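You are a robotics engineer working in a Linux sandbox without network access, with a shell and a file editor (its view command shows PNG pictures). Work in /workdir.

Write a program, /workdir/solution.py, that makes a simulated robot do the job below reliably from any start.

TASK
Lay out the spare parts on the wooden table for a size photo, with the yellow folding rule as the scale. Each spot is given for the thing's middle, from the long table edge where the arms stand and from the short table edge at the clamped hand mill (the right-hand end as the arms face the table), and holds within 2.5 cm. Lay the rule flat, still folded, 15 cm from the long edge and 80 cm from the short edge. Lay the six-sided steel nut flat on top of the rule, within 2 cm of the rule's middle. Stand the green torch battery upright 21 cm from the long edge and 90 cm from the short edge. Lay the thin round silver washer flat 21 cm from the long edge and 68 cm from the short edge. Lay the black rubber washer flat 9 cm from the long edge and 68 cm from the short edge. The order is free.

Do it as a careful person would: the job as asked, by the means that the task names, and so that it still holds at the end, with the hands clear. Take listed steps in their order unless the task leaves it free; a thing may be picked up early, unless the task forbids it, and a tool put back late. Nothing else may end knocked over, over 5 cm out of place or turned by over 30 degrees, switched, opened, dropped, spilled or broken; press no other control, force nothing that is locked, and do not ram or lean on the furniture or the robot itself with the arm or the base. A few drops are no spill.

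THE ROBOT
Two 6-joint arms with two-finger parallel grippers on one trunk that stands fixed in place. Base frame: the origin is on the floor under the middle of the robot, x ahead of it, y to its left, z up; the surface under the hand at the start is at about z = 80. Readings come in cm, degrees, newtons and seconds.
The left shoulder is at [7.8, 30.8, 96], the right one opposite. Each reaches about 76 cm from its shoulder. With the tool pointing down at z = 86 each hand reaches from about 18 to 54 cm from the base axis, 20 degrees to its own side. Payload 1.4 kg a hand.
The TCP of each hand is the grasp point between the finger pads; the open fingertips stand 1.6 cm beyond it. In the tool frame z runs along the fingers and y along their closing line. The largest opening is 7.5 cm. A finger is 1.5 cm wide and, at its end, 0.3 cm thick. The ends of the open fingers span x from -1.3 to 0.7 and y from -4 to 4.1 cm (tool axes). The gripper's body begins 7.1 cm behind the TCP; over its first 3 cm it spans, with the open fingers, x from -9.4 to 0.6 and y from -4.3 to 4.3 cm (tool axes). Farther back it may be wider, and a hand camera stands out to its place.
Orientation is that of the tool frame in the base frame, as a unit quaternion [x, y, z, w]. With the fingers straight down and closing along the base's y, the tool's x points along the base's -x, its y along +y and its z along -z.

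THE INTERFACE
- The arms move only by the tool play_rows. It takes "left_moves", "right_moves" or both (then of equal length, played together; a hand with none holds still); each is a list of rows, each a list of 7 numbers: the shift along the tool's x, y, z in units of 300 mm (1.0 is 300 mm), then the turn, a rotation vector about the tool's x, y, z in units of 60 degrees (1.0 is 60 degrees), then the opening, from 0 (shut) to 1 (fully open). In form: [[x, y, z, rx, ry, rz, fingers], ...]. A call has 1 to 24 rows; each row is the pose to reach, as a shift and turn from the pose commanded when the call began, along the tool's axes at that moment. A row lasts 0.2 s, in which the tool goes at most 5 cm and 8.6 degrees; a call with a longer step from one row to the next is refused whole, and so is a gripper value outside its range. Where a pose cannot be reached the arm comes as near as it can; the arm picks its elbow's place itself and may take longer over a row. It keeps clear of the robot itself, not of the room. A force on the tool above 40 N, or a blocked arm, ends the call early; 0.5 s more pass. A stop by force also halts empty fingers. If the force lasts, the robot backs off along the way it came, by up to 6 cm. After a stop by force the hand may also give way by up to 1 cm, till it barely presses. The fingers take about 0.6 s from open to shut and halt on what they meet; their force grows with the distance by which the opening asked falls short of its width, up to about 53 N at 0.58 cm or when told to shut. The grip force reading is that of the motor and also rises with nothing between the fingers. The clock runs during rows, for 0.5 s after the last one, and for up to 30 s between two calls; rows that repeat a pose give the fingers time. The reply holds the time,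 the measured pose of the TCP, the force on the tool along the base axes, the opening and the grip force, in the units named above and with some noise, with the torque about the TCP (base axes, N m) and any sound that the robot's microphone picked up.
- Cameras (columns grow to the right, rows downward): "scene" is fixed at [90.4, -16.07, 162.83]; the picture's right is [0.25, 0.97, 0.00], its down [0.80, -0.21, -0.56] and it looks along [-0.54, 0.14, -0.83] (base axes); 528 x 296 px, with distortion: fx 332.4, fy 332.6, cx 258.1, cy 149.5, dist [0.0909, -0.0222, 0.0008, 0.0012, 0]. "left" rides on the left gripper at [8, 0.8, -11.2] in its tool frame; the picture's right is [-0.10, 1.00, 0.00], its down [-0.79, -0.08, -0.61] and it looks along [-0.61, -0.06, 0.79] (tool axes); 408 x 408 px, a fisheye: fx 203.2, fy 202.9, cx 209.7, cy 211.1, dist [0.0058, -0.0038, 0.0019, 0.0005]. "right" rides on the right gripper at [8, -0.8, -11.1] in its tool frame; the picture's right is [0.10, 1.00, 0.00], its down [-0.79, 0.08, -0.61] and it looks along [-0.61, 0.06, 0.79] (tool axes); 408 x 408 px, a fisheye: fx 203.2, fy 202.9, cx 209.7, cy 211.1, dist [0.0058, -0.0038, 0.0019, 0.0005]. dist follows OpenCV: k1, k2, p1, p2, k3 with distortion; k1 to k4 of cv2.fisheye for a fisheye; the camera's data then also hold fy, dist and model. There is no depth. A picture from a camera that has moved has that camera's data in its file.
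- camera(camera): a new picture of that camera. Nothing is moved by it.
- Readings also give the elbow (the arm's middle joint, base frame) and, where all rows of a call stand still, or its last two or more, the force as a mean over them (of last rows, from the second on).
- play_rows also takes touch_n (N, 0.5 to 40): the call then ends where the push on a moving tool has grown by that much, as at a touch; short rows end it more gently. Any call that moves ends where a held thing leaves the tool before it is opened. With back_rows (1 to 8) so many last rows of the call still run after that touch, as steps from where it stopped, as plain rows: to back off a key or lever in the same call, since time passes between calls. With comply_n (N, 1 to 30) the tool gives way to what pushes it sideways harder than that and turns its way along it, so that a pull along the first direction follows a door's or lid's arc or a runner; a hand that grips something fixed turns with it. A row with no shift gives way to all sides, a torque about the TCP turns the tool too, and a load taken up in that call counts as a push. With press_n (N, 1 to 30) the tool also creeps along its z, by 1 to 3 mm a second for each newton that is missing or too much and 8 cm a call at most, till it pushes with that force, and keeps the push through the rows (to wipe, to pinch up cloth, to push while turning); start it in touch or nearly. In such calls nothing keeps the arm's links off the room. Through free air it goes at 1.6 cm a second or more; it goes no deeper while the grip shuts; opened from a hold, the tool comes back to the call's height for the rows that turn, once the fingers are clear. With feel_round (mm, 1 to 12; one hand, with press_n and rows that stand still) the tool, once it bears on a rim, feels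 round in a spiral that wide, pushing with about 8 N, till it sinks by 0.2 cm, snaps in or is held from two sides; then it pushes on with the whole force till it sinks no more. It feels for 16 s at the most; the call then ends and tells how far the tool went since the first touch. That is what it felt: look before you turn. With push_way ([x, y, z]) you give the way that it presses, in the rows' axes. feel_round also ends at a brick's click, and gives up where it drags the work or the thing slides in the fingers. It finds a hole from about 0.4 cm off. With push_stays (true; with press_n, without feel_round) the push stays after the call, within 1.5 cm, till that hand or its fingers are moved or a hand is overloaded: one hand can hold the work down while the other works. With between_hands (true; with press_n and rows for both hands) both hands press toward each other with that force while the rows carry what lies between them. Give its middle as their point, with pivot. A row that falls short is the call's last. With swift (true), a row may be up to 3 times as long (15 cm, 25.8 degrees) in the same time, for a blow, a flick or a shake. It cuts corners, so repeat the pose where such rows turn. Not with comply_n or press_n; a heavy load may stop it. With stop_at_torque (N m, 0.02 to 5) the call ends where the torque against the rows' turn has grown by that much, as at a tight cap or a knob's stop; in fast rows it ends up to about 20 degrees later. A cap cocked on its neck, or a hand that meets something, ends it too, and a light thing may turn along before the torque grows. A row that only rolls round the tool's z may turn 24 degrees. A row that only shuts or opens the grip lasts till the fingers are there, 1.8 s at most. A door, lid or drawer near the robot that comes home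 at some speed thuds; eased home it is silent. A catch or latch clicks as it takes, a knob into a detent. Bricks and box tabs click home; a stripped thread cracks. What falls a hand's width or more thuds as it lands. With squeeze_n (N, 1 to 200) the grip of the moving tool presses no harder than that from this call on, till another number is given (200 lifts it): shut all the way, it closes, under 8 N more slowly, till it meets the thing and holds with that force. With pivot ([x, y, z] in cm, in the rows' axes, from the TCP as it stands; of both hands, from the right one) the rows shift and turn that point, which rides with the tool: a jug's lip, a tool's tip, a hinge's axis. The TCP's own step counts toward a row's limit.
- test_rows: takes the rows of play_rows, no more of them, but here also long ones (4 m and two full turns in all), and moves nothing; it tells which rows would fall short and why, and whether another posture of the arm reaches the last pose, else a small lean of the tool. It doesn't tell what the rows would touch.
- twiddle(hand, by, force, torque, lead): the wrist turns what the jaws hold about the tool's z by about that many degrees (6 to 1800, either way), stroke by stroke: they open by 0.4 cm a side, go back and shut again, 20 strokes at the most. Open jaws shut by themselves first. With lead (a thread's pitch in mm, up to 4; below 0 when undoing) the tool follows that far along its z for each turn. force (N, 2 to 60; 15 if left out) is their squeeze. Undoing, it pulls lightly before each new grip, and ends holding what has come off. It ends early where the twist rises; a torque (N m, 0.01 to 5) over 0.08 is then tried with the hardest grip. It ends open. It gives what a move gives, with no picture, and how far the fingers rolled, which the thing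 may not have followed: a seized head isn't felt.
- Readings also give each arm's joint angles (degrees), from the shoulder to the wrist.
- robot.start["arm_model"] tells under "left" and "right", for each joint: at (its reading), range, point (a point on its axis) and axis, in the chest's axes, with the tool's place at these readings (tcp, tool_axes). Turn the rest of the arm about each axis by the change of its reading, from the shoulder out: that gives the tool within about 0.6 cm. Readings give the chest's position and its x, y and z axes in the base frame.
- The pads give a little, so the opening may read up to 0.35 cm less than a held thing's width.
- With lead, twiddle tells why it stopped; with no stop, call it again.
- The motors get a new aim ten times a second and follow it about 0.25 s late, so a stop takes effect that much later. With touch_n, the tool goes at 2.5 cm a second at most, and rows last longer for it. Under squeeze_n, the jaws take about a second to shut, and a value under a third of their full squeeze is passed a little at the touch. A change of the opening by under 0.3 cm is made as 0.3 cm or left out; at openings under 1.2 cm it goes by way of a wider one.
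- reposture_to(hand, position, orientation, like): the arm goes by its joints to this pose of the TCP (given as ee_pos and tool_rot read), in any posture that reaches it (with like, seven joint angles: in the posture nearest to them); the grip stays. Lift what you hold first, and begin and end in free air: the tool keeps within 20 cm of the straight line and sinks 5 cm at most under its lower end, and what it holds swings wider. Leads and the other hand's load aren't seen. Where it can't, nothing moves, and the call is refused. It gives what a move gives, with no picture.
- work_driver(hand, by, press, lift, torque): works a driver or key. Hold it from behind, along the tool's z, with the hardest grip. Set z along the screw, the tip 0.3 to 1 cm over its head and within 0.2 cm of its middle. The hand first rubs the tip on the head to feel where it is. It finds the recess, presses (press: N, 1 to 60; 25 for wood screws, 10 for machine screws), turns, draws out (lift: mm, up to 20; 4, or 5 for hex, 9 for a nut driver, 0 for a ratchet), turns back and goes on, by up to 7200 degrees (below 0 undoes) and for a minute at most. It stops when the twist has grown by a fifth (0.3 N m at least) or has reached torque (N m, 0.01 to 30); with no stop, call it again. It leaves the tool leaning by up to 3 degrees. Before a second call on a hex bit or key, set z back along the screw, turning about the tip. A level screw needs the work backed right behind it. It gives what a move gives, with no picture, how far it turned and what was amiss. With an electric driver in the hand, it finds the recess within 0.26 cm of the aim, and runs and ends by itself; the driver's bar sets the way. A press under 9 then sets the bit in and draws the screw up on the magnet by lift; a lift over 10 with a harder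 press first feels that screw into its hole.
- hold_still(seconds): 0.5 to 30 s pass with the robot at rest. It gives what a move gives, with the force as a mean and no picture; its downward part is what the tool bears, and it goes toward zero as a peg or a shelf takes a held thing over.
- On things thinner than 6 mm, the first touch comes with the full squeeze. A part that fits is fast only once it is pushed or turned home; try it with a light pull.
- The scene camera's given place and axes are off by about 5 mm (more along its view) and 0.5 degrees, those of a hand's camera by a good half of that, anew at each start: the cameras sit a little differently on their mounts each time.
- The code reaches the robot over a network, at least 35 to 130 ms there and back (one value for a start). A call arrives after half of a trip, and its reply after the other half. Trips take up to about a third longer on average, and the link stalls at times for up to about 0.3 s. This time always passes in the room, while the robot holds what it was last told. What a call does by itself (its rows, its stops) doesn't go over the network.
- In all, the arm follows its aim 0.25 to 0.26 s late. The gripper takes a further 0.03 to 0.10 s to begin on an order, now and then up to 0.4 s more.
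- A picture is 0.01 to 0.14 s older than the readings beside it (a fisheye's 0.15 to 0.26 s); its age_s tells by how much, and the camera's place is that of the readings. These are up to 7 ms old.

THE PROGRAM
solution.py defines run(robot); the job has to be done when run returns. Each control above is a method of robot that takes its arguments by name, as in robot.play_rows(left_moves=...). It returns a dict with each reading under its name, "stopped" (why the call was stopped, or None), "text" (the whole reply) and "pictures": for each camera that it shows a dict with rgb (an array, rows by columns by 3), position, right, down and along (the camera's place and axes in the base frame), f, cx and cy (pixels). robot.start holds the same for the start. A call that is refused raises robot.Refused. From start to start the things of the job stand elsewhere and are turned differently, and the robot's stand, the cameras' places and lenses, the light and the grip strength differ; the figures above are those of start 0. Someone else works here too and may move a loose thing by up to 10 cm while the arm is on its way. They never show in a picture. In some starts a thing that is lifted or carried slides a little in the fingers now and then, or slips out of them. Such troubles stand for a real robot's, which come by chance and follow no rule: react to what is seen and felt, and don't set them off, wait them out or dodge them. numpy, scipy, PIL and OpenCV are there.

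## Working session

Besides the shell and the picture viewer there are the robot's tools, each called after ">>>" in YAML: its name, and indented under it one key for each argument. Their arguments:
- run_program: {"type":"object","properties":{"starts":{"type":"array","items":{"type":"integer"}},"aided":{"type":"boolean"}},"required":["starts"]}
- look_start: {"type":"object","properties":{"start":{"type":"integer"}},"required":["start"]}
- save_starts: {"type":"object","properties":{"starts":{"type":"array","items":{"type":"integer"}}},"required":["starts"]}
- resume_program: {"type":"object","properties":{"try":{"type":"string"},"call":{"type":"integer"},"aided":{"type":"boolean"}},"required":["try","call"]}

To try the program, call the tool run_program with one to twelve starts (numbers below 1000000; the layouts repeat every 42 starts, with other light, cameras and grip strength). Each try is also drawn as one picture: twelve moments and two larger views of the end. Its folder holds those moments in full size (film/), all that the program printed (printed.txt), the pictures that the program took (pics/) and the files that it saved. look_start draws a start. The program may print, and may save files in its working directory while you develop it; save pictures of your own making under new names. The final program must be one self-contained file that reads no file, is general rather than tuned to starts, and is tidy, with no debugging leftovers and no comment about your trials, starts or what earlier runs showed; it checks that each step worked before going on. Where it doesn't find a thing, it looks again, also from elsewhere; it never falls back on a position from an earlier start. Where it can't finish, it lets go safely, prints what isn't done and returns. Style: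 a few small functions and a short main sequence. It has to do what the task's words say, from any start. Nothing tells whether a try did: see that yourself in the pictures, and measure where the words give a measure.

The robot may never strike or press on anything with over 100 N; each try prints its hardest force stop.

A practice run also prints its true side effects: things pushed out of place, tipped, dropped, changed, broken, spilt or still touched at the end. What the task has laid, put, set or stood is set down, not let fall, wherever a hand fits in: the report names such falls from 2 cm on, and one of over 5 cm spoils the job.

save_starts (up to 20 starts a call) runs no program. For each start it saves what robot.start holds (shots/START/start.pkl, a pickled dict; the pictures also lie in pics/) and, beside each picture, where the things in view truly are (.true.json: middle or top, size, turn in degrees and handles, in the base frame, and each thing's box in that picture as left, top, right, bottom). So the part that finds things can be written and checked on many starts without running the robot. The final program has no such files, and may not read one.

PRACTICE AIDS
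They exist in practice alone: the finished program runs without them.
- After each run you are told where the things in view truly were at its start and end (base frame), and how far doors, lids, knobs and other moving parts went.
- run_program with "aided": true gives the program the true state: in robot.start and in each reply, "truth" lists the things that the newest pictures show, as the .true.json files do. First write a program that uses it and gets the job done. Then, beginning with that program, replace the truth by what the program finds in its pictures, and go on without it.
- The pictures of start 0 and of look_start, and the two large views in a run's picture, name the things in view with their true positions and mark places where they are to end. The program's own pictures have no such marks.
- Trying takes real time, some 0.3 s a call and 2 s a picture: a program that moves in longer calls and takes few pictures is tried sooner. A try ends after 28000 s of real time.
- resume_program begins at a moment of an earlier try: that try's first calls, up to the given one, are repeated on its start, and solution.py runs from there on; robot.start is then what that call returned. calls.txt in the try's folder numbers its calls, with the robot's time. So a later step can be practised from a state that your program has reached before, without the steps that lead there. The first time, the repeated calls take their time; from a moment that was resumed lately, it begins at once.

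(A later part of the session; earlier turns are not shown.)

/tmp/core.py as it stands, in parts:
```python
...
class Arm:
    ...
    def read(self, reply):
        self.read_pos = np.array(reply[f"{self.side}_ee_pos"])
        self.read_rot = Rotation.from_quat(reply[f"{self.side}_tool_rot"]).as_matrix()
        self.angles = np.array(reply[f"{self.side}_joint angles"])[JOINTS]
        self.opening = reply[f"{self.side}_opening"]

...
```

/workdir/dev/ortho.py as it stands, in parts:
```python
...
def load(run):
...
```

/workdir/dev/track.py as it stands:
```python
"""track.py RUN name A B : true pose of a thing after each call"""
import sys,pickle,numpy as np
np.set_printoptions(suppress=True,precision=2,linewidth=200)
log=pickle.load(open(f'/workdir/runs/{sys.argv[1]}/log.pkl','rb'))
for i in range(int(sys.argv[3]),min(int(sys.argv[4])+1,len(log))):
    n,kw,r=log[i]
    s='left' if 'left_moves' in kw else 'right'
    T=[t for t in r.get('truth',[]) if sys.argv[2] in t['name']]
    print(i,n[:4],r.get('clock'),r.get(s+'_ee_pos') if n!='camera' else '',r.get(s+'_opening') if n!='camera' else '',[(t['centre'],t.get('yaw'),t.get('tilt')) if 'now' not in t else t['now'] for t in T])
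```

>>> run_program:
  starts: [60,62,63,65,66,67,69,71,72,73]
  aided: true

```text
start 60: the program ran to its end; ended at 247 s after 176 calls; force stops 0; side effects: none; picture: runs/030_start60/film.png
truly, at the start (base frame, cm): folding rule middle [45.0, 23.0, 80.1], turned 150.0 degrees; work table middle [72.5, 7.0, 40.0], turned 90.0 degrees; large nut middle [52.5, -20.8, 80.4], turned 141.0 degrees; torch battery middle [48.1, 31.9, 83.0], turned -40.0 degrees; steel washer middle [43.6, -1.6, 80.1], turned 137.0 degrees; tap washer middle [49.4, -15.6, 80.2], turned -162.0 degrees; last rule leg middle [45.0, 23.0, 81.5], turned to 0.0 degrees (shut 0.0, open 180.0); fourth rule leg middle [45.0, 23.0, 81.2], turned to 0.0 degrees (shut 0.0, open 180.0); third rule leg middle [45.0, 23.0, 80.8], turned to -0.0 degrees (shut 0.0, open 180.0); second rule leg middle [45.0, 23.0, 80.5], turned to -0.0 degrees (shut 0.0, open 180.0); yellow dishcloth middle [63.3, 43.9, 81.9], its own corners [[59.0, 33.9, 80.1], [66.6, 43.8, 80.1], [62.3, 53.8, 80.1], [68.2, 42.0, 83.5]], 37% lying open; striped table cloth middle [50.9, 74.8, 80.1], its own corners [[66.3, 66.7, 80.1], [66.1, 67.5, 80.3], [36.3, 67.2, 80.2], [36.2, 67.4, 80.1]], 54% lying open
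truly, at the end (base frame, cm): folding rule middle [45.5, 7.1, 80.1], turned -180.0 degrees; work table middle [72.5, 7.0, 40.0], turned 90.0 degrees; large nut middle [45.1, 7.1, 82.1], turned 133.0 degrees; torch battery middle [50.5, 17.3, 83.0], turned -59.0 degrees; steel washer middle [50.7, -4.8, 80.1], turned 130.0 degrees; tap washer middle [39.3, -4.8, 80.2], turned -143.0 degrees; water jug middle [45.7, -60.9, 88.5], turned -70.0 degrees; last rule leg middle [45.5, 7.1, 81.5], turned to 0.0 degrees (shut 0.0, open 180.0); fourth rule leg middle [45.5, 7.1, 81.2], turned to 0.0 degrees (shut 0.0, open 180.0); third rule leg middle [45.5, 7.1, 80.8], turned to 0.0 degrees (shut 0.0, open 180.0); second rule leg middle [45.5, 7.1, 80.5], turned to 0.0 degrees (shut 0.0, open 180.0); yellow dishcloth middle [63.3, 43.9, 81.9], its own corners [[59.0, 33.9, 80.1], [66.6, 43.8, 80.1], [62.3, 53.8, 80.1], [68.2, 42.0, 83.5]], 37% lying open; spoon middle [65.0, -40.0, 80.3], turned -170.0 degrees; teaspoon middle [65.0, 22.0, 80.3], turned 170.0 degrees; half lime middle [67.0, -28.0, 80.9], turned 90.0 degrees; half lime middle [67.0, -23.0, 80.9], turned 90.0 degrees
truly, parts that move: last rule leg turns from 0 (shut) to 180 (open) degrees: 0 at the start, 0 to 0 on the way, 0 at the end; fourth rule leg turns from 0 (shut) to 180 (open) degrees: 0 at the start, 0 to 0 on the way, 0 at the end; third rule leg turns from 0 (shut) to 180 (open) degrees: -0 at the start, -0 to -0 on the way, 0 at the end; second rule leg turns from 0 (shut) to 180 (open) degrees: -0 at the start, -0 to -0 on the way, 0 at the end
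All five things are in place.

start 62: the program ran to its end; ended at 332 s after 243 calls; force stops 0; side effects: none; picture: runs/030_start62/film.png
truly, at the start (base frame, cm): folding rule middle [50.0, 8.0, 80.1], turned 150.0 degrees; work table middle [77.5, -8.0, 40.0], turned 90.0 degrees; large nut middle [48.5, -22.5, 80.4], turned 116.0 degrees; torch battery middle [44.3, 25.6, 83.0], turned -145.0 degrees; steel washer middle [53.0, -28.5, 80.1], turned 125.0 degrees; tap washer middle [46.0, -32.3, 80.2], turned 68.0 degrees; striped table cloth middle [55.9, 59.8, 80.1], its own corners [[71.3, 51.7, 80.1], [71.1, 52.5, 80.3], [41.3, 52.2, 80.2], [41.2, 52.4, 80.1]], 54% lying open; last rule leg middle [50.0, 8.0, 81.5], turned to 0.0 degrees (shut 0.0, open 180.0); fourth rule leg middle [50.0, 8.0, 81.2], turned to 0.0 degrees (shut 0.0, open 180.0); third rule leg middle [50.0, 8.0, 80.8], turned to -0.0 degrees (shut 0.0, open 180.0); second rule leg middle [50.0, 8.0, 80.5], turned to -0.0 degrees (shut 0.0, open 180.0)
truly, at the end (base frame, cm): folding rule middle [50.3, -7.9, 80.1], turned 165.0 degrees; work table middle [77.5, -8.0, 40.0], turned 90.0 degrees; large nut middle [50.2, -7.9, 82.1], turned 116.0 degrees; torch battery middle [55.3, 2.4, 83.0], turned -173.0 degrees; steel washer middle [56.0, -20.1, 80.1], turned 155.0 degrees; tap washer middle [44.4, -19.9, 80.2], turned 117.0 degrees; last rule leg middle [50.3, -7.9, 81.5], turned to 0.0 degrees (shut 0.0, open 180.0); fourth rule leg middle [50.3, -7.9, 81.2], turned to 0.0 degrees (shut 0.0, open 180.0); third rule leg middle [50.3, -7.9, 80.8], turned to 0.0 degrees (shut 0.0, open 180.0); second rule leg middle [50.3, -7.9, 80.5], turned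 to 0.0 degrees (shut 0.0, open 180.0); striped table cloth middle [55.9, 59.8, 80.1], its own corners [[71.3, 51.7, 80.1], [71.1, 52.5, 80.3], [41.3, 52.2, 80.2], [41.2, 52.4, 80.1]], 54% lying open; yellow dishcloth middle [68.3, 28.9, 81.9], its own corners [[64.0, 18.9, 80.1], [71.6, 28.8, 80.1], [67.3, 38.8, 80.1], [73.2, 27.0, 83.5]], 37% lying open
truly, parts that move: last rule leg turns from 0 (shut) to 180 (open) degrees: 0 at the start, 0 to 0 on the way, 0 at the end; fourth rule leg turns from 0 (shut) to 180 (open) degrees: 0 at the start, 0 to 0 on the way, 0 at the end; third rule leg turns from 0 (shut) to 180 (open) degrees: -0 at the start, -0 to -0 on the way, 0 at the end; second rule leg turns from 0 (shut) to 180 (open) degrees: -0 at the start, -0 to -0 on the way, 0 at the end; citrus press ram slides from 0 (shut) to 47 (open) mm: 0 at the start, 0 to 0 on the way, 0 at the end
All five things are in place.

start 63: the program ran to its end; ended at 276 s after 196 calls; force stops 0; side effects: none; picture: runs/030_start63/film.png
truly, at the start (base frame, cm): folding rule middle [45.0, 13.0, 80.1], turned 150.0 degrees; work table middle [72.5, -3.0, 40.0], turned 90.0 degrees; large nut middle [49.9, -17.2, 80.4], turned 14.0 degrees; torch battery middle [54.2, 22.9, 83.0], turned 141.0 degrees; steel washer middle [33.4, -31.9, 80.1], turned 14.0 degrees; tap washer middle [35.7, -11.4, 80.2], turned -86.0 degrees; striped table cloth middle [50.9, 64.8, 80.1], its own corners [[66.3, 56.7, 80.1], [66.1, 57.5, 80.3], [36.3, 57.2, 80.2], [36.2, 57.4, 80.1]], 54% lying open; last rule leg middle [45.0, 13.0, 81.5], turned to 0.0 degrees (shut 0.0, open 180.0); fourth rule leg middle [45.0, 13.0, 81.2], turned to 0.0 degrees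 (shut 0.0, open 180.0); third rule leg middle [45.0, 13.0, 80.8], turned to -0.0 degrees (shut 0.0, open 180.0); second rule leg middle [45.0, 13.0, 80.5], turned to -0.0 degrees (shut 0.0, open 180.0); yellow dishcloth middle [63.3, 33.9, 81.9], its own corners [[59.0, 23.9, 80.1], [66.6, 33.8, 80.1], [62.3, 43.8, 80.1], [68.2, 32.0, 83.5]], 37% lying open
truly, at the end (base frame, cm): folding rule middle [45.3, -2.8, 80.1], turned -180.0 degrees; work table middle [72.5, -3.0, 40.0], turned 90.0 degrees; large nut middle [45.3, -2.7, 82.1], turned -10.0 degrees; torch battery middle [50.5, 7.3, 83.0], turned 122.0 degrees; steel washer middle [50.8, -14.9, 80.1], turned 20.0 degrees; tap washer middle [39.1, -14.6, 80.2], turned -92.0 degrees; yellow dishcloth middle [63.3, 33.9, 81.9], its own corners [[59.0, 23.9, 80.1], [66.6, 33.8, 80.1], [62.3, 43.8, 80.1], [68.2, 32.0, 83.5]], 37% lying open; last rule leg middle [45.3, -2.8, 81.5], turned to 0.0 degrees (shut 0.0, open 180.0); fourth rule leg middle [45.3, -2.8, 81.2], turned to 0.1 degrees (shut 0.0, open 180.0); third rule leg middle [45.3, -2.8, 80.8], turned to 0.1 degrees (shut 0.0, open 180.0); second rule leg middle [45.3, -2.8, 80.5], turned to 0.0 degrees (shut 0.0, open 180.0); water jug middle [45.7, -70.9, 88.5], turned -70.0 degrees; half lime middle [67.0, -33.0, 80.9], turned 90.0 degrees; striped table cloth middle [50.9, 64.8, 80.1], its own corners [[66.3, 56.7, 80.1], [66.1, 57.5, 80.3], [36.3, 57.2, 80.2], [36.2, 57.4, 80.1]], 54% lying open; spoon middle [65.0, -50.0, 80.3], turned -170.0 degrees; half lime middle [67.0, -38.0, 80.9], turned 90.0 degrees
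truly, parts that move: last rule leg turns from 0 (shut) to 180 (open) degrees: 0 at the start, 0 to 0 on the way, 0 at the end; fourth rule leg turns from 0 (shut) to 180 (open) degrees: 0 at the start, 0 to 0.1 on the way, 0.1 at the end; third rule leg turns from 0 (shut) to 180 (open) degrees: -0 at the start, -0 to 0.1 on the way, 0.1 at the end; second rule leg turns from 0 (shut) to 180 (open) degrees: -0 at the start, -0 to -0 on the way, 0 at the end
All five things are in place.

start 65: the program ran to its end; ended at 261 s after 183 calls; force stops 0; side effects: none; picture: runs/030_start65/film.png
truly, at the start (base frame, cm): folding rule middle [45.0, 13.0, 80.1], turned 150.0 degrees; work table middle [72.5, -3.0, 40.0], turned 90.0 degrees; large nut middle [44.1, -29.3, 80.4], turned 96.0 degrees; torch battery middle [58.9, 18.2, 83.0], turned 9.0 degrees; steel washer middle [49.2, -34.2, 80.1], turned 4.0 degrees; tap washer middle [38.9, -33.7, 80.2], turned -50.0 degrees; last rule leg middle [45.0, 13.0, 81.5], turned to 0.0 degrees (shut 0.0, open 180.0); fourth rule leg middle [45.0, 13.0, 81.2], turned to 0.0 degrees (shut 0.0, open 180.0); striped table cloth middle [50.9, 64.8, 80.1], its own corners [[66.3, 56.7, 80.1], [66.1, 57.5, 80.3], [36.3, 57.2, 80.2], [36.2, 57.4, 80.1]], 54% lying open; third rule leg middle [45.0, 13.0, 80.8], turned to -0.0 degrees (shut 0.0, open 180.0); second rule leg middle [45.0, 13.0, 80.5], turned to -0.0 degrees (shut 0.0, open 180.0); yellow dishcloth middle [63.3, 33.9, 81.9], its own corners [[59.0, 23.9, 80.1], [66.6, 33.8, 80.1], [62.3, 43.8, 80.1], [68.2, 32.0, 83.5]], 37% lying open
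truly, at the end (base frame, cm): folding rule middle [45.3, -2.9, 80.1], turned -180.0 degrees; work table middle [72.5, -3.0, 40.0], turned 90.0 degrees; large nut middle [45.3, -2.9, 82.1], turned 78.0 degrees; torch battery middle [50.3, 7.2, 83.0], turned -5.0 degrees; steel washer middle [51.3, -15.1, 80.1], turned 3.0 degrees; tap washer middle [39.3, -15.1, 80.2], turned -17.0 degrees; yellow dishcloth middle [63.3, 33.9, 81.9], its own corners [[59.0, 23.9, 80.1], [66.6, 33.8, 80.1], [62.3, 43.8, 80.1], [68.2, 32.0, 83.5]], 37% lying open; last rule leg middle [45.3, -2.8, 81.5], turned to 0.4 degrees (shut 0.0, open 180.0); fourth rule leg middle [45.3, -2.8, 81.2], turned to 0.0 degrees (shut 0.0, open 180.0); third rule leg middle [45.3, -2.8, 80.8], turned to 0.3 degrees (shut 0.0, open 180.0); second rule leg middle [45.3, -2.9, 80.5], turned to 0.0 degrees (shut 0.0, open 180.0); water jug middle [45.7, -70.9, 88.5], turned -70.0 degrees; half lime middle [67.0, -33.0, 80.9], turned 90.0 degrees; striped table cloth middle [50.9, 64.8, 80.1], its own corners [[66.3, 56.7, 80.1], [66.1, 57.5, 80.3], [36.3, 57.2, 80.2], [36.2, 57.4, 80.1]], 54% lying open; half lime middle [67.0, -38.0, 80.9], turned 90.0 degrees; spoon middle [65.0, -50.0, 80.3], turned -170.0 degrees
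truly, parts that move: last rule leg turns from 0 (shut) to 180 (open) degrees: 0 at the start, 0 to 0.4 on the way, 0.4 at the end; fourth rule leg turns from 0 (shut) to 180 (open) degrees: 0 at the start, 0 to 0 on the way, 0 at the end; third rule leg turns from 0 (shut) to 180 (open) degrees: -0 at the start, -0 to 0.3 on the way, 0.3 at the end; second rule leg turns from 0 (shut) to 180 (open) degrees: -0 at the start, -0 to -0 on the way, 0 at the end
All five things are in place.

start 66: the program ran to its end; ended at 255 s after 186 calls; force stops 0; side effects: none; picture: runs/030_start66/film.png
truly, at the start (base frame, cm): folding rule middle [45.0, 13.0, 80.1], turned 150.0 degrees; work table middle [72.5, -3.0, 40.0], turned 90.0 degrees; large nut middle [36.7, -20.3, 80.4], turned 104.0 degrees; torch battery middle [60.7, 19.4, 83.0], turned -82.0 degrees; steel washer middle [33.6, -25.2, 80.1], turned -125.0 degrees; tap washer middle [34.7, -9.0, 80.2], turned 24.0 degrees; striped table cloth middle [50.9, 64.8, 80.1], its own corners [[66.3, 56.7, 80.1], [66.1, 57.5, 80.3], [36.3, 57.2, 80.2], [36.2, 57.4, 80.1]], 54% lying open; last rule leg middle [45.0, 13.0, 81.5], turned to 0.0 degrees (shut 0.0, open 180.0); fourth rule leg middle [45.0, 13.0, 81.2], turned to 0.0 degrees (shut 0.0, open 180.0); third rule leg middle [45.0, 13.0, 80.8], turned to -0.0 degrees (shut 0.0, open 180.0); second rule leg middle [45.0, 13.0, 80.5], turned to -0.0 degrees (shut 0.0, open 180.0); yellow dishcloth middle [63.3, 33.9, 81.9], its own corners [[59.0, 23.9, 80.1], [66.6, 33.8, 80.1], [62.3, 43.8, 80.1], [68.2, 32.0, 83.5]], 37% lying open
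truly, at the end (base frame, cm): folding rule middle [45.3, -2.9, 80.1], turned -180.0 degrees; work table middle [72.5, -3.0, 40.0], turned 90.0 degrees; large nut middle [45.1, -3.0, 82.1], turned 79.0 degrees; torch battery middle [50.2, 7.6, 83.0], turned -98.0 degrees; steel washer middle [51.2, -15.2, 80.1], turned -119.0 degrees; tap washer middle [39.2, -14.9, 80.2], turned 13.0 degrees; yellow dishcloth middle [63.3, 33.9, 81.9], its own corners [[59.0, 23.9, 80.1], [66.6, 33.8, 80.1], [62.3, 43.8, 80.1], [68.2, 32.0, 83.5]], 37% lying open; last rule leg middle [45.3, -2.9, 81.5], turned to 0.0 degrees (shut 0.0, open 180.0); fourth rule leg middle [45.3, -2.9, 81.2], turned to 0.0 degrees (shut 0.0, open 180.0); third rule leg middle [45.3, -2.9, 80.8], turned to 0.0 degrees (shut 0.0, open 180.0); second rule leg middle [45.3, -2.9, 80.5], turned to 0.0 degrees (shut 0.0, open 180.0); water jug middle [45.7, -70.9, 88.5], turned -70.0 degrees; half lime middle [67.0, -33.0, 80.9], turned 90.0 degrees; striped table cloth middle [50.9, 64.8, 80.1], its own corners [[66.3, 56.7, 80.1], [66.1, 57.5, 80.3], [36.3, 57.2, 80.2], [36.2, 57.4, 80.1]], 54% lying open; half lime middle [67.0, -38.0, 80.9], turned 90.0 degrees; spoon middle [65.0, -50.0, 80.3], turned -170.0 degrees
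truly, parts that move: last rule leg turns from 0 (shut) to 180 (open) degrees: 0 at the start, 0 to 0 on the way, 0 at the end; fourth rule leg turns from 0 (shut) to 180 (open) degrees: 0 at the start, 0 to 0 on the way, 0 at the end; third rule leg turns from 0 (shut) to 180 (open) degrees: -0 at the start, -0 to -0 on the way, 0 at the end; second rule leg turns from 0 (shut) to 180 (open) degrees: -0 at the start, -0 to -0 on the way, 0 at the end
All five things are in place.

start 67: the program ran to its end; ended at 267 s after 199 calls; force stops 0; side effects: none; picture: runs/030_start67/film.png
truly, at the start (base frame, cm): folding rule middle [45.0, 18.0, 80.1], turned 150.0 degrees; work table middle [72.5, 2.0, 40.0], turned 90.0 degrees; large nut middle [47.9, -20.8, 80.4], turned 138.0 degrees; torch battery middle [49.6, 36.1, 83.0], turned 135.0 degrees; steel washer middle [36.1, -17.7, 80.1], turned 24.0 degrees; tap washer middle [35.2, -3.3, 80.2], turned 9.0 degrees; last rule leg middle [45.0, 18.0, 81.5], turned to 0.0 degrees (shut 0.0, open 180.0); fourth rule leg middle [45.0, 18.0, 81.2], turned to 0.0 degrees (shut 0.0, open 180.0); third rule leg middle [45.0, 18.0, 80.8], turned to -0.0 degrees (shut 0.0, open 180.0); second rule leg middle [45.0, 18.0, 80.5], turned to -0.0 degrees (shut 0.0, open 180.0); striped table cloth middle [50.9, 69.8, 80.1], its own corners [[66.3, 61.7, 80.1], [66.1, 62.5, 80.3], [36.3, 62.2, 80.2], [36.2, 62.4, 80.1]], 54% lying open; yellow dishcloth middle [63.3, 38.9, 81.9], its own corners [[59.0, 28.9, 80.1], [66.6, 38.8, 80.1], [62.3, 48.8, 80.1], [68.2, 37.0, 83.5]], 37% lying open; half lime middle [67.0, -28.0, 80.9], turned 90.0 degrees; flat bread roll middle [68.9, -4.3, 82.3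]
truly, at the end (base frame, cm): folding rule middle [45.3, 2.2, 80.1], turned 180.0 degrees; work table middle [72.5, 2.0, 40.0], turned 90.0 degrees; large nut middle [45.0, 2.0, 82.1], turned 129.0 degrees; torch battery middle [50.7, 12.3, 83.0], turned 105.0 degrees; steel washer middle [51.1, -9.6, 80.1], turned 27.0 degrees; tap washer middle [39.1, -9.8, 80.2], turned -3.0 degrees; water jug middle [45.7, -65.9, 88.5], turned -70.0 degrees; yellow dishcloth middle [63.3, 38.9, 81.9], its own corners [[59.0, 28.9, 80.1], [66.6, 38.8, 80.1], [62.3, 48.8, 80.1], [68.2, 37.0, 83.5]], 37% lying open; last rule leg middle [45.3, 2.2, 81.5], turned to 0.0 degrees (shut 0.0, open 180.0); fourth rule leg middle [45.3, 2.2, 81.2], turned to 0.0 degrees (shut 0.0, open 180.0); third rule leg middle [45.3, 2.2, 80.8], turned to 0.0 degrees (shut 0.0, open 180.0); second rule leg middle [45.3, 2.2, 80.5], turned to 0.0 degrees (shut 0.0, open 180.0); spoon middle [65.0, -45.0, 80.3], turned -170.0 degrees; half lime middle [67.0, -33.0, 80.9], turned 90.0 degrees; half lime middle [67.0, -28.0, 80.9], turned 90.0 degrees; teaspoon middle [65.0, 17.0, 80.3], turned 170.0 degrees
truly, parts that move: last rule leg turns from 0 (shut) to 180 (open) degrees: 0 at the start, 0 to 0 on the way, 0 at the end; fourth rule leg turns from 0 (shut) to 180 (open) degrees: 0 at the start, 0 to 0.1 on the way, 0 at the end; third rule leg turns from 0 (shut) to 180 (open) degrees: -0 at the start, -0 to -0 on the way, 0 at the end; second rule leg turns from 0 (shut) to 180 (open) degrees: -0 at the start, -0 to -0 on the way, 0 at the end
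All five things are in place.

start 69: the program ran to its end; ended at 262 s after 184 calls; force stops 0; side effects: none; picture: runs/030_start69/film.png
truly, at the start (base frame, cm): folding rule middle [50.0, 13.0, 80.1], turned 150.0 degrees; work table middle [77.5, -3.0, 40.0], turned 90.0 degrees; large nut middle [61.4, -22.6, 80.4], turned 89.0 degrees; torch battery middle [53.2, 26.6, 83.0], turned 14.0 degrees; steel washer middle [39.9, -30.6, 80.1], turned 21.0 degrees; tap washer middle [36.8, -34.7, 80.2], turned -5.0 degrees; striped table cloth middle [55.9, 64.8, 80.1], its own corners [[71.4, 56.7, 80.1], [71.1, 57.5, 80.3], [41.3, 57.2, 80.2], [41.2, 57.4, 80.1]], 54% lying open; last rule leg middle [50.0, 13.0, 81.5], turned to 0.0 degrees (shut 0.0, open 180.0); fourth rule leg middle [50.0, 13.0, 81.2], turned to 0.0 degrees (shut 0.0, open 180.0); third rule leg middle [50.0, 13.0, 80.8], turned to -0.0 degrees (shut 0.0, open 180.0); second rule leg middle [50.0, 13.0, 80.5], turned to -0.0 degrees (shut 0.0, open 180.0)
truly, at the end (base frame, cm): folding rule middle [50.0, -2.7, 80.1], turned 172.0 degrees; work table middle [77.5, -3.0, 40.0], turned 90.0 degrees; large nut middle [50.1, -2.7, 82.1], turned 93.0 degrees; torch battery middle [55.5, 7.2, 83.0], turned -8.0 degrees; steel washer middle [56.0, -15.2, 80.1], turned 53.0 degrees; tap washer middle [44.1, -15.1, 80.2], turned 39.0 degrees; last rule leg middle [50.0, -2.7, 81.5], turned to 0.0 degrees (shut 0.0, open 180.0); fourth rule leg middle [50.0, -2.7, 81.2], turned to 0.0 degrees (shut 0.0, open 180.0); third rule leg middle [50.0, -2.7, 80.8], turned to 0.2 degrees (shut 0.0, open 180.0); second rule leg middle [50.0, -2.7, 80.5], turned to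 0.0 degrees (shut 0.0, open 180.0); yellow dishcloth middle [68.3, 33.9, 81.9], its own corners [[64.0, 23.9, 80.1], [71.6, 33.8, 80.1], [67.3, 43.8, 80.1], [73.2, 32.0, 83.5]], 37% lying open; water jug middle [50.7, -71.0, 88.5], turned -70.0 degrees
truly, parts that move: last rule leg turns from 0 (shut) to 180 (open) degrees: 0 at the start, 0 to 0 on the way, 0 at the end; fourth rule leg turns from 0 (shut) to 180 (open) degrees: 0 at the start, 0 to 0 on the way, 0 at the end; third rule leg turns from 0 (shut) to 180 (open) degrees: -0 at the start, -0 to 0.2 on the way, 0.2 at the end; second rule leg turns from 0 (shut) to 180 (open) degrees: -0 at the start, -0 to -0 on the way, 0 at the end
All five things are in place.

start 71: the program ran to its end; ended at 275 s after 192 calls; force stops 0; side effects: none; picture: runs/030_start71/film.png
truly, at the start (base frame, cm): folding rule middle [45.0, 13.0, 80.1], turned 150.0 degrees; work table middle [72.5, -3.0, 40.0], turned 90.0 degrees; large nut middle [41.2, -15.1, 80.4], turned 178.0 degrees; torch battery middle [41.4, 23.7, 83.0], turned -107.0 degrees; steel washer middle [39.4, -12.2, 80.1], turned 109.0 degrees; tap washer middle [52.8, -22.9, 80.2], turned 165.0 degrees; striped table cloth middle [50.9, 64.8, 80.1], its own corners [[66.3, 56.7, 80.1], [66.1, 57.5, 80.3], [36.3, 57.2, 80.2], [36.2, 57.4, 80.1]], 54% lying open; last rule leg middle [45.0, 13.0, 81.5], turned to 0.0 degrees (shut 0.0, open 180.0); fourth rule leg middle [45.0, 13.0, 81.2], turned to 0.0 degrees (shut 0.0, open 180.0); third rule leg middle [45.0, 13.0, 80.8], turned to -0.0 degrees (shut 0.0, open 180.0); second rule leg middle [45.0, 13.0, 80.5], turned to -0.0 degrees (shut 0.0, open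 180.0); yellow dishcloth middle [63.3, 33.9, 81.9], its own corners [[59.0, 23.9, 80.1], [66.6, 33.8, 80.1], [62.3, 43.8, 80.1], [68.2, 32.0, 83.5]], 37% lying open
truly, at the end (base frame, cm): folding rule middle [45.4, -2.8, 80.1], turned -180.0 degrees; work table middle [72.5, -3.0, 40.0], turned 90.0 degrees; large nut middle [45.3, -2.9, 82.1], turned 152.0 degrees; torch battery middle [50.7, 7.6, 83.0], turned -124.0 degrees; steel washer middle [50.9, -14.7, 80.1], turned -24.0 degrees; tap washer middle [39.3, -14.9, 80.2], turned -156.0 degrees; yellow dishcloth middle [63.3, 33.9, 81.9], its own corners [[59.0, 23.9, 80.1], [66.6, 33.8, 80.1], [62.3, 43.8, 80.1], [68.2, 32.0, 83.5]], 37% lying open; last rule leg middle [45.4, -2.8, 81.5], turned to 0.0 degrees (shut 0.0, open 180.0); fourth rule leg middle [45.4, -2.8, 81.2], turned to 0.0 degrees (shut 0.0, open 180.0); third rule leg middle [45.4, -2.8, 80.8], turned to 0.0 degrees (shut 0.0, open 180.0); second rule leg middle [45.4, -2.8, 80.5], turned to 0.0 degrees (shut 0.0, open 180.0); water jug middle [45.7, -70.9, 88.5], turned -70.0 degrees; striped table cloth middle [50.9, 64.8, 80.1], its own corners [[66.3, 56.7, 80.1], [66.1, 57.5, 80.3], [36.3, 57.2, 80.2], [36.2, 57.4, 80.1]], 54% lying open; half lime middle [67.0, -33.0, 80.9], turned 90.0 degrees; half lime middle [67.0, -38.0, 80.9], turned 90.0 degrees; spoon middle [65.0, -50.0, 80.3], turned -170.0 degrees
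truly, parts that move: last rule leg turns from 0 (shut) to 180 (open) degrees: 0 at the start, 0 to 0 on the way, 0 at the end; fourth rule leg turns from 0 (shut) to 180 (open) degrees: 0 at the start, 0 to 0 on the way, 0 at the end; third rule leg turns from 0 (shut) to 180 (open) degrees: -0 at the start, -0 to -0 on the way, 0 at the end; second rule leg turns from 0 (shut) to 180 (open) degrees: -0 at the start, -0 to -0 on the way, 0 at the end
All five things are in place.

start 72: the program ran to its end; ended at 252 s after 181 calls; force stops 0; side effects: none; picture: runs/030_start72/film.png
truly, at the start (base frame, cm): folding rule middle [50.0, 13.0, 80.1], turned 150.0 degrees; work table middle [77.5, -3.0, 40.0], turned 90.0 degrees; large nut middle [57.1, -27.7, 80.4], turned 137.0 degrees; torch battery middle [42.1, 23.8, 83.0], turned -80.0 degrees; steel washer middle [54.8, -34.9, 80.1], turned 93.0 degrees; tap washer middle [44.5, -8.6, 80.2], turned 78.0 degrees; striped table cloth middle [55.9, 64.8, 80.1], its own corners [[71.3, 56.7, 80.1], [71.1, 57.5, 80.3], [41.3, 57.2, 80.2], [41.2, 57.4, 80.1]], 54% lying open; last rule leg middle [50.0, 13.0, 81.5], turned to 0.0 degrees (shut 0.0, open 180.0); fourth rule leg middle [50.0, 13.0, 81.2], turned to 0.0 degrees (shut 0.0, open 180.0); third rule leg middle [50.0, 13.0, 80.8], turned to -0.0 degrees (shut 0.0, open 180.0); second rule leg middle [50.0, 13.0, 80.5], turned to -0.0 degrees (shut 0.0, open 180.0)
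truly, at the end (base frame, cm): folding rule middle [50.2, -2.9, 80.1], turned -180.0 degrees; work table middle [77.5, -3.0, 40.0], turned 90.0 degrees; large nut middle [50.0, -3.1, 82.1], turned 121.0 degrees; torch battery middle [55.1, 7.7, 83.0], turned -96.0 degrees; steel washer middle [56.3, -14.7, 80.1], turned 116.0 degrees; tap washer middle [44.4, -14.6, 80.2], turned 70.0 degrees; last rule leg middle [50.2, -2.9, 81.5], turned to 0.0 degrees (shut 0.0, open 180.0); fourth rule leg middle [50.2, -2.9, 81.2], turned to 0.0 degrees (shut 0.0, open 180.0); third rule leg middle [50.2, -2.9, 80.8], turned to 0.0 degrees (shut 0.0, open 180.0); second rule leg middle [50.2, -2.9, 80.5], turned to 0.0 degrees (shut 0.0, open 180.0); water jug middle [50.7, -70.9, 88.5], turned -70.0 degrees; yellow dishcloth middle [68.3, 33.9, 81.9], its own corners [[64.0, 23.9, 80.1], [71.6, 33.8, 80.1], [67.3, 43.8, 80.1], [73.2, 32.0, 83.5]], 37% lying open
truly, parts that move: last rule leg turns from 0 (shut) to 180 (open) degrees: 0 at the start, 0 to 0 on the way, 0 at the end; fourth rule leg turns from 0 (shut) to 180 (open) degrees: 0 at the start, 0 to 0 on the way, 0 at the end; third rule leg turns from 0 (shut) to 180 (open) degrees: -0 at the start, -0 to -0 on the way, 0 at the end; second rule leg turns from 0 (shut) to 180 (open) degrees: -0 at the start, -0 to -0 on the way, 0 at the end
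All five things are in place.

start 73: the program ran to its end; ended at 276 s after 210 calls; force stops 0; side effects: none; picture: runs/030_start73/film.png
truly, at the start (base frame, cm): folding rule middle [45.0, 13.0, 80.1], turned 150.0 degrees; work table middle [72.5, -3.0, 40.0], turned 90.0 degrees; large nut middle [55.6, -19.0, 80.4], turned 162.0 degrees; torch battery middle [34.7, 21.0, 83.0], turned -3.0 degrees; steel washer middle [37.2, -18.1, 80.1], turned 138.0 degrees; tap washer middle [38.3, -11.3, 80.2], turned -36.0 degrees; striped table cloth middle [50.9, 64.8, 80.1], its own corners [[66.3, 56.7, 80.1], [66.1, 57.5, 80.3], [36.3, 57.2, 80.2], [36.2, 57.4, 80.1]], 54% lying open; last rule leg middle [45.0, 13.0, 81.5], turned to 0.0 degrees (shut 0.0, open 180.0); fourth rule leg middle [45.0, 13.0, 81.2], turned to 0.0 degrees (shut 0.0, open 180.0); third rule leg middle [45.0, 13.0, 80.8], turned to -0.0 degrees (shut 0.0, open 180.0); second rule leg middle [45.0, 13.0, 80.5], turned to -0.0 degrees (shut 0.0, open 180.0); yellow dishcloth middle [63.3, 33.9, 81.9], its own corners [[59.0, 23.9, 80.1], [66.6, 33.8, 80.1], [62.3, 43.8, 80.1], [68.2, 32.0, 83.5]], 37% lying open; flat bread roll middle [68.9, -9.3, 82.3]
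truly, at the end (base frame, cm): folding rule middle [45.1, -3.6, 80.1], turned 180.0 degrees; work table middle [72.5, -3.0, 40.0], turned 90.0 degrees; large nut middle [44.9, -3.7, 82.1], turned 148.0 degrees; torch battery middle [50.5, 6.7, 83.0], turned -23.0 degrees; steel washer middle [51.2, -15.1, 80.1], turned 139.0 degrees; tap washer middle [39.2, -15.3, 80.2], turned -44.0 degrees; last rule leg middle [45.1, -3.6, 81.5], turned to 0.0 degrees (shut 0.0, open 180.0); fourth rule leg middle [45.1, -3.6, 81.2], turned to 0.0 degrees (shut 0.0, open 180.0); third rule leg middle [45.1, -3.6, 80.8], turned to 0.0 degrees (shut 0.0, open 180.0); second rule leg middle [45.1, -3.6, 80.5], turned to 0.0 degrees (shut 0.0, open 180.0); yellow dishcloth middle [63.3, 33.9, 81.9], its own corners [[59.0, 23.9, 80.1], [66.6, 33.8, 80.1], [62.3, 43.8, 80.1], [68.2, 32.0, 83.5]], 37% lying open; water jug middle [45.7, -70.9, 88.5], turned -70.0 degrees; half lime middle [67.0, -33.0, 80.9], turned 90.0 degrees; striped table cloth middle [50.9, 64.8, 80.1], its own corners [[66.3, 56.7, 80.1], [66.1, 57.5, 80.3], [36.3, 57.2, 80.2], [36.2, 57.4, 80.1]], 54% lying open; half lime middle [67.0, -38.0, 80.9], turned 90.0 degrees; spoon middle [65.0, -50.0, 80.3], turned -170.0 degrees
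truly, parts that move: last rule leg turns from 0 (shut) to 180 (open) degrees: 0 at the start, 0 to 0.1 on the way, 0 at the end; fourth rule leg turns from 0 (shut) to 180 (open) degrees: 0 at the start, 0 to 0.3 on the way, 0 at the end; third rule leg turns from 0 (shut) to 180 (open) degrees: -0 at the start, -0 to 0.3 on the way, 0 at the end; second rule leg turns from 0 (shut) to 180 (open) degrees: -0 at the start, -0 to 0.4 on the way, 0 at the end
All five things are in place.
```

```bash
cd /workdir/dev; ls ../runs | tail -10; python3 events.py 030 | cut -c1-400
```

```text
030_start60
030_start62
030_start63
030_start65
030_start66
030_start67
030_start69
030_start71
030_start72
030_start73
030_start60 177 OK  [0.5 0.6 0.4 0.4 0.4] fan 0.0 | 108:slide folding rule [-0.3  0.6  0.3] tilt 0 open 1.6
030_start62 244 OK  [0.3 0.8 0.1 0.4 0.1] fan 0.0 | 68:moved steel washer [-2.8 -3.6  0. ] tilt 0 | 92:STOP  the held thing left the too | 92:slide steel washer [ 2.6 -3.9  1.2] tilt 0 open 0.0 | 119:STOP  the held thing left the too | 119:slide steel washer [0.4 0.3 1.4] tilt 0 open 0.06 | 168:slide folding rule [-0.1  0.7  0.6] tilt 1 open 1.57 | 195:slide torch battery [0.8 0.7 0.6] tilt 0 open
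030_start63 197 OK  [0.4 0.6 0.2 0.4 0.1] fan 0.1 | 
030_start65 184 OK  [0.3 0.7 0.3 0.3 0. ] fan 0.4 | 58:slide tap washer [ 0.3 -1.   0.1] tilt 0 open 1.68 | 86:slide steel washer [ 0.1 -0.8  0.2] tilt 1 open 2.2 | 161:slide large nut [-0.4 -0.9  0.2] tilt 1 open 1.84
030_start66 187 OK  [0.3 1.  0.3 0.2 0.2] fan 0.0 | 159:slide large nut [-0.6 -0.7  0.1] tilt 0 open 1.85
030_start67 200 OK  [0.4 0.4 0.4 0.2 0.4] fan 0.0 | 67:moved steel washer [-1.8  5.1  0. ] tilt 0 | 68:moved steel washer [-1.   2.7  0. ] tilt 0 | 93:slide steel washer [1.2 0.4 0.9] tilt 2 open 2.23 | 94:slide steel washer [-1.   0.1 -0.6] tilt 1 open 2.23 | 171:slide large nut [-0.1 -0.9  0.2] tilt 0 open 1.64
030_start69 185 OK  [0.3 0.5 0.2 0.1 0.1] fan 0.2 | 58:slide tap washer [-0.1 -1.   0.4] tilt 2 open 1.73 | 84:slide steel washer [ 0.4 -0.8  0.3] tilt 1 open 2.21
030_start71 193 OK  [0.4 0.7 0.3 0.3 0.1] fan 0.0 | 60:slide steel washer [-0.5 -0.6 -0. ] tilt 1 open 2.24
030_start72 182 OK  [0.2 1.1 0.4 0.6 0.3] fan 0.0 | 
030_start73 211 OK  [0.6 0.6 0.2 0.4 0.2] fan 0.0 | 57:STOP  the held thing left the too | 57:slide steel washer [0.4 0.7 1.8] tilt 0 open 0.0 | 104:STOP  the held thing left the too | 104:slide folding rule [0.9 0.3 2. ] tilt 0 open 0.0 | 125:slide folding rule [-0.5  0.7  0.4] tilt 0 open 1.57 | 137:moved torch battery [ 2.3 -5.6  0. ] tilt 0 | 188:slide large nut [-0.4 -0.9  0.2] tilt 0 open 1.
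```

```bash
cd /workdir/dev; python3 track.py 030_start67 "steel washer" 86 100; grep -A22 "TRANSFER 7[0-9] silver\|TRANSFER 8[0-9] silver" ../runs/030_start67/notes.txt | cut -c1-120 | head -26; cat > t_nutoff.py <<'EOF'
from lib import *
o=[]
for d in sorted(sum([glob.glob(f'/workdir/runs/{a}*') for a in sys.argv[1:]],[])):
    log=pickle.load(open(d+'/log.pkl','rb')); T={}
    for n,kw,r in log: T.update({t['name']:t for t in r.get('truth',[])})
    r,n=T['last rule leg'],T['large nut']; y=np.radians(T['folding rule']['yaw']); dd=np.array(n['centre'][:2])-r['centre'][:2]
    if n['centre'][2]>82: o.append(dd@[np.sin(y),-np.cos(y)])
print(np.array(o),np.mean(o),np.std(o))
EOF
python3 t_nutoff.py 020 021 030
```

```text
86 play 125.9 [32.61, -8.81, 81.84] 4.96 [([33.3, -9.9, 80.1], 23.0, 0)]
87 play 127.2 [32.63, -8.85, 81.82] 4.96 [([33.3, -9.9, 80.1], 23.0, 0)]
88 play 130.6 [32.69, -8.77, 81.84] 2.2 [([33.6, -9.7, 80.1], 39.0, 0)]
89 play 131.6 [32.69, -8.77, 81.84] 2.23 [([33.6, -9.7, 80.1], 39.0, 0)]
90 play 133.0 [32.74, -8.63, 83.87] 2.23 [([33.7, -9.7, 81.9], 39.0, 0)]
91 play 134.6 [39.02, -8.51, 83.86] 2.23 [([39.8, -9.3, 82.0], 35.0, 0)]
92 play 135.9 [44.95, -8.78, 83.96] 2.23 [([45.7, -9.5, 82.1], 31.0, 1)]
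93 play 137.3 [50.91, -8.75, 83.31] 2.23 [([50.5, -9.9, 80.5], 27.0, 2)]
94 play 138.5 [50.45, -8.91, 82.55] 2.23 [([50.8, -9.7, 80.5], 27.0, 1)]
95 play 139.7 [50.63, -8.78, 82.13] 2.23 [([51.1, -9.6, 80.2], 27.0, 0)]
96 play 140.8 [50.68, -8.83, 82.08] 2.23 [([51.1, -9.6, 80.1], 27.0, 0)]
97 play 142.0 [50.6, -8.78, 82.04] 2.23 [([51.1, -9.6, 80.1], 27.0, 0)]
98 play 143.2 [50.64, -8.8, 82.12] 2.23 [([51.1, -9.6, 80.1], 27.0, 0)]
99 play 144.3 [50.62, -8.75, 82.1] 3.94 [([51.1, -9.6, 80.1], 27.0, 0)]
100 play 145.7 [51.0, -8.71, 86.12] 3.94 [([51.1, -9.6, 80.1], 27.0, 0)]
TRANSFER 77 silver washer right take [ 33.13 -10.02] 36 lean 4 1.9 put [50.89 -9.86] 24 6.7
confirm 80 silver washer [(array([ 33.1 , -10.05]), 0, 1.55, 0.0)] [1.98 3.98 4.   2.25 0.95 3.34 4.9  0.2 ]
confirm 83 silver washer [(array([ 33.13, -10.05]), 0, 1.63, 0.0)] [ 1.03  2.28  2.82  2.24  2.64  2.15 -4.32  0.56]
  lower 1.2 [0.03 0.06 1.32] 
  lower 0.45 [-0.18 -0.12  0.36] 
  lower -0.8 [-0.31 -0.14  0.05] 
  lower -0.8 [-0.29 -0.17  0.03] 
  gripped 2.23 [-0.23 -0.09  0.04]
  lifted 2.0053369229255167 3 2.23 
  carried 2.0 2.23 [0.08 0.2  0.04] 
  carried 2.0 2.23 [ 0.   -0.05  0.13] 
  carried 1.5 2.23 [-0.03 -0.03 -0.03] 
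  lower 1.2 [-0.26 -0.09  0.71] 
  lower 0.45 [-0.08  0.04  0.26] 
  lower 0 [-0.03 -0.01  0.21] 
  lower 0 [-0.11  0.04  0.16] 
  let go [-0.09  0.07  0.22]
confirm 102 silver washer [(array([51.32, -9.59]), 0, 1.96, 0.0)] [ 2.04  3.29  3.89  2.02  1.36  2.66 -1.23  0.19]
TRANSFER 103 folding rule left take [44.77 18.05] -30 lean 4 9.0 put [44.89  2.14] 0 6.6
confirm 108 folding rule [(array([44.46, 18.12]), 150, 1.84, 0.0)] 
confirm 111 folding rule [(array([44.51, 18.16]), 150, 2.05, 0.0)] 
  lower 1.2 [-0.08  0.05  1.13] 
  lower 0.45 [-0.07 -0.01  0.45] 
[-0.3  -0.1  -0.2  -0.    0.    0.    0.13 -0.16 -0.5   0.06 -0.09 -0.1  -0.11  0.1  -0.17 -0.    0.   -0.03  0.1  -0.1  -0.1  -0.2   0.01 -0.1  -0.2  -0.1 ] -0.08295098832217343 0.13269528195965352
```

```bash
cd /workdir/dev; python3 events.py 010 011 012 013 016 017 018 020 021 030 2>/dev/null > /tmp/ev.txt; python3 - <<'EOF'
import re,os
for l in open('/tmp/ev.txt'):
    run=l.split()[0]; m=re.findall(r'(\d+):moved ([a-z ]+) \[([^\]]*)\]',l)
    f=f'/workdir/runs/{run}/notes.txt'
    if not m or not os.path.exists(f): continue
    tr=[(int(x),k) for x,k in re.findall(r'TRANSFER (\d+) (\w+ ?\w*) (?:left|right)',open(f).read())]
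    print(run,[(int(i),k,d,'target:',([t for t in tr if t[0]<=int(i)] or [None])[-1]) for i,k,d in m][:3])
EOF
```

```text
010_start2 [(31, 'steel washer', '-1.4 -6.3  0. ', 'target:', (28, 'silver washer'))]
011_start2 [(31, 'steel washer', '3.1 6.  0. ', 'target:', (28, 'silver washer')), (33, 'steel washer', '0.7 1.3 0. ', 'target:', (28, 'silver washer'))]
012_start6 [(29, 'tap washer', '1.5 6.5 0. ', 'target:', (27, 'rubber washer'))]
012_start8 [(50, 'steel washer', ' 4.6 -3.8  0. ', 'target:', (48, 'silver washer')), (52, 'steel washer', ' 2.4 -2.   0. ', 'target:', (48, 'silver washer'))]
013_start11 [(31, 'tap washer', '5.3 0.8 0. ', 'target:', (27, 'rubber washer'))]
013_start13 [(50, 'steel washer', '-0.5 -5.6  0. ', 'target:', (48, 'silver washer'))]
013_start17 [(29, 'tap washer', '-0.5 -1.2  0. ', 'target:', (27, 'rubber washer')), (30, 'tap washer', '-0.6 -1.4  0. ', 'target:', (27, 'rubber washer')), (31, 'tap washer', '-1.6 -3.7  0. ', 'target:', (27, 'rubber washer'))]
016_start11 [(68, 'steel washer', '7.  1.7 0. ', 'target:', (63, 'silver washer')), (69, 'steel washer', '1.2 0.3 0. ', 'target:', (63, 'silver washer'))]
016_start19 [(44, 'tap washer', '-1.7 -6.2  0. ', 'target:', (39, 'rubber washer')), (45, 'tap washer', '-0.7 -2.4  0. ', 'target:', (39, 'rubber washer'))]
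016_start25 [(41, 'tap washer', '0.9 1.9 0. ', 'target:', (39, 'rubber washer')), (42, 'tap washer', '3.1 6.4 0. ', 'target:', (39, 'rubber washer'))]
017_start53 [(113, 'torch battery', '-1.5 -5.8  0. ', 'target:', (112, 'battery')), (114, 'torch battery', '-0.5 -2.1  0. ', 'target:', (112, 'battery'))]
020_start42 [(44, 'tap washer', '-2.1  8.6  0. ', 'target:', (41, 'rubber washer'))]
020_start44 [(66, 'torch battery', ' 0.6 -6.   0. ', 'target:', (65, 'battery')), (67, 'torch battery', ' 0.3 -3.8  0. ', 'target:', (65, 'battery'))]
020_start49 [(140, 'large nut', '-0.5  2.   0. ', 'target:', (138, 'steel nut')), (141, 'large nut', '-0.9  3.5  0. ', 'target:', (138, 'steel nut'))]
020_start57 [(68, 'steel washer', '-0.8  6.7  0. ', 'target:', (65, 'silver washer'))]
021_start59 [(44, 'tap washer', '-4.7 -7.7  0. ', 'target:', (41, 'rubber washer'))]
030_start62 [(68, 'steel washer', '-2.8 -3.6  0. ', 'target:', (66, 'silver washer'))]
030_start67 [(67, 'steel washer', '-1.8  5.1  0. ', 'target:', (65, 'silver washer')), (68, 'steel washer', '-1.   2.7  0. ', 'target:', (65, 'silver washer'))]
030_start73 [(137, 'torch battery', ' 2.3 -5.6  0. ', 'target:', (135, 'battery'))]
```

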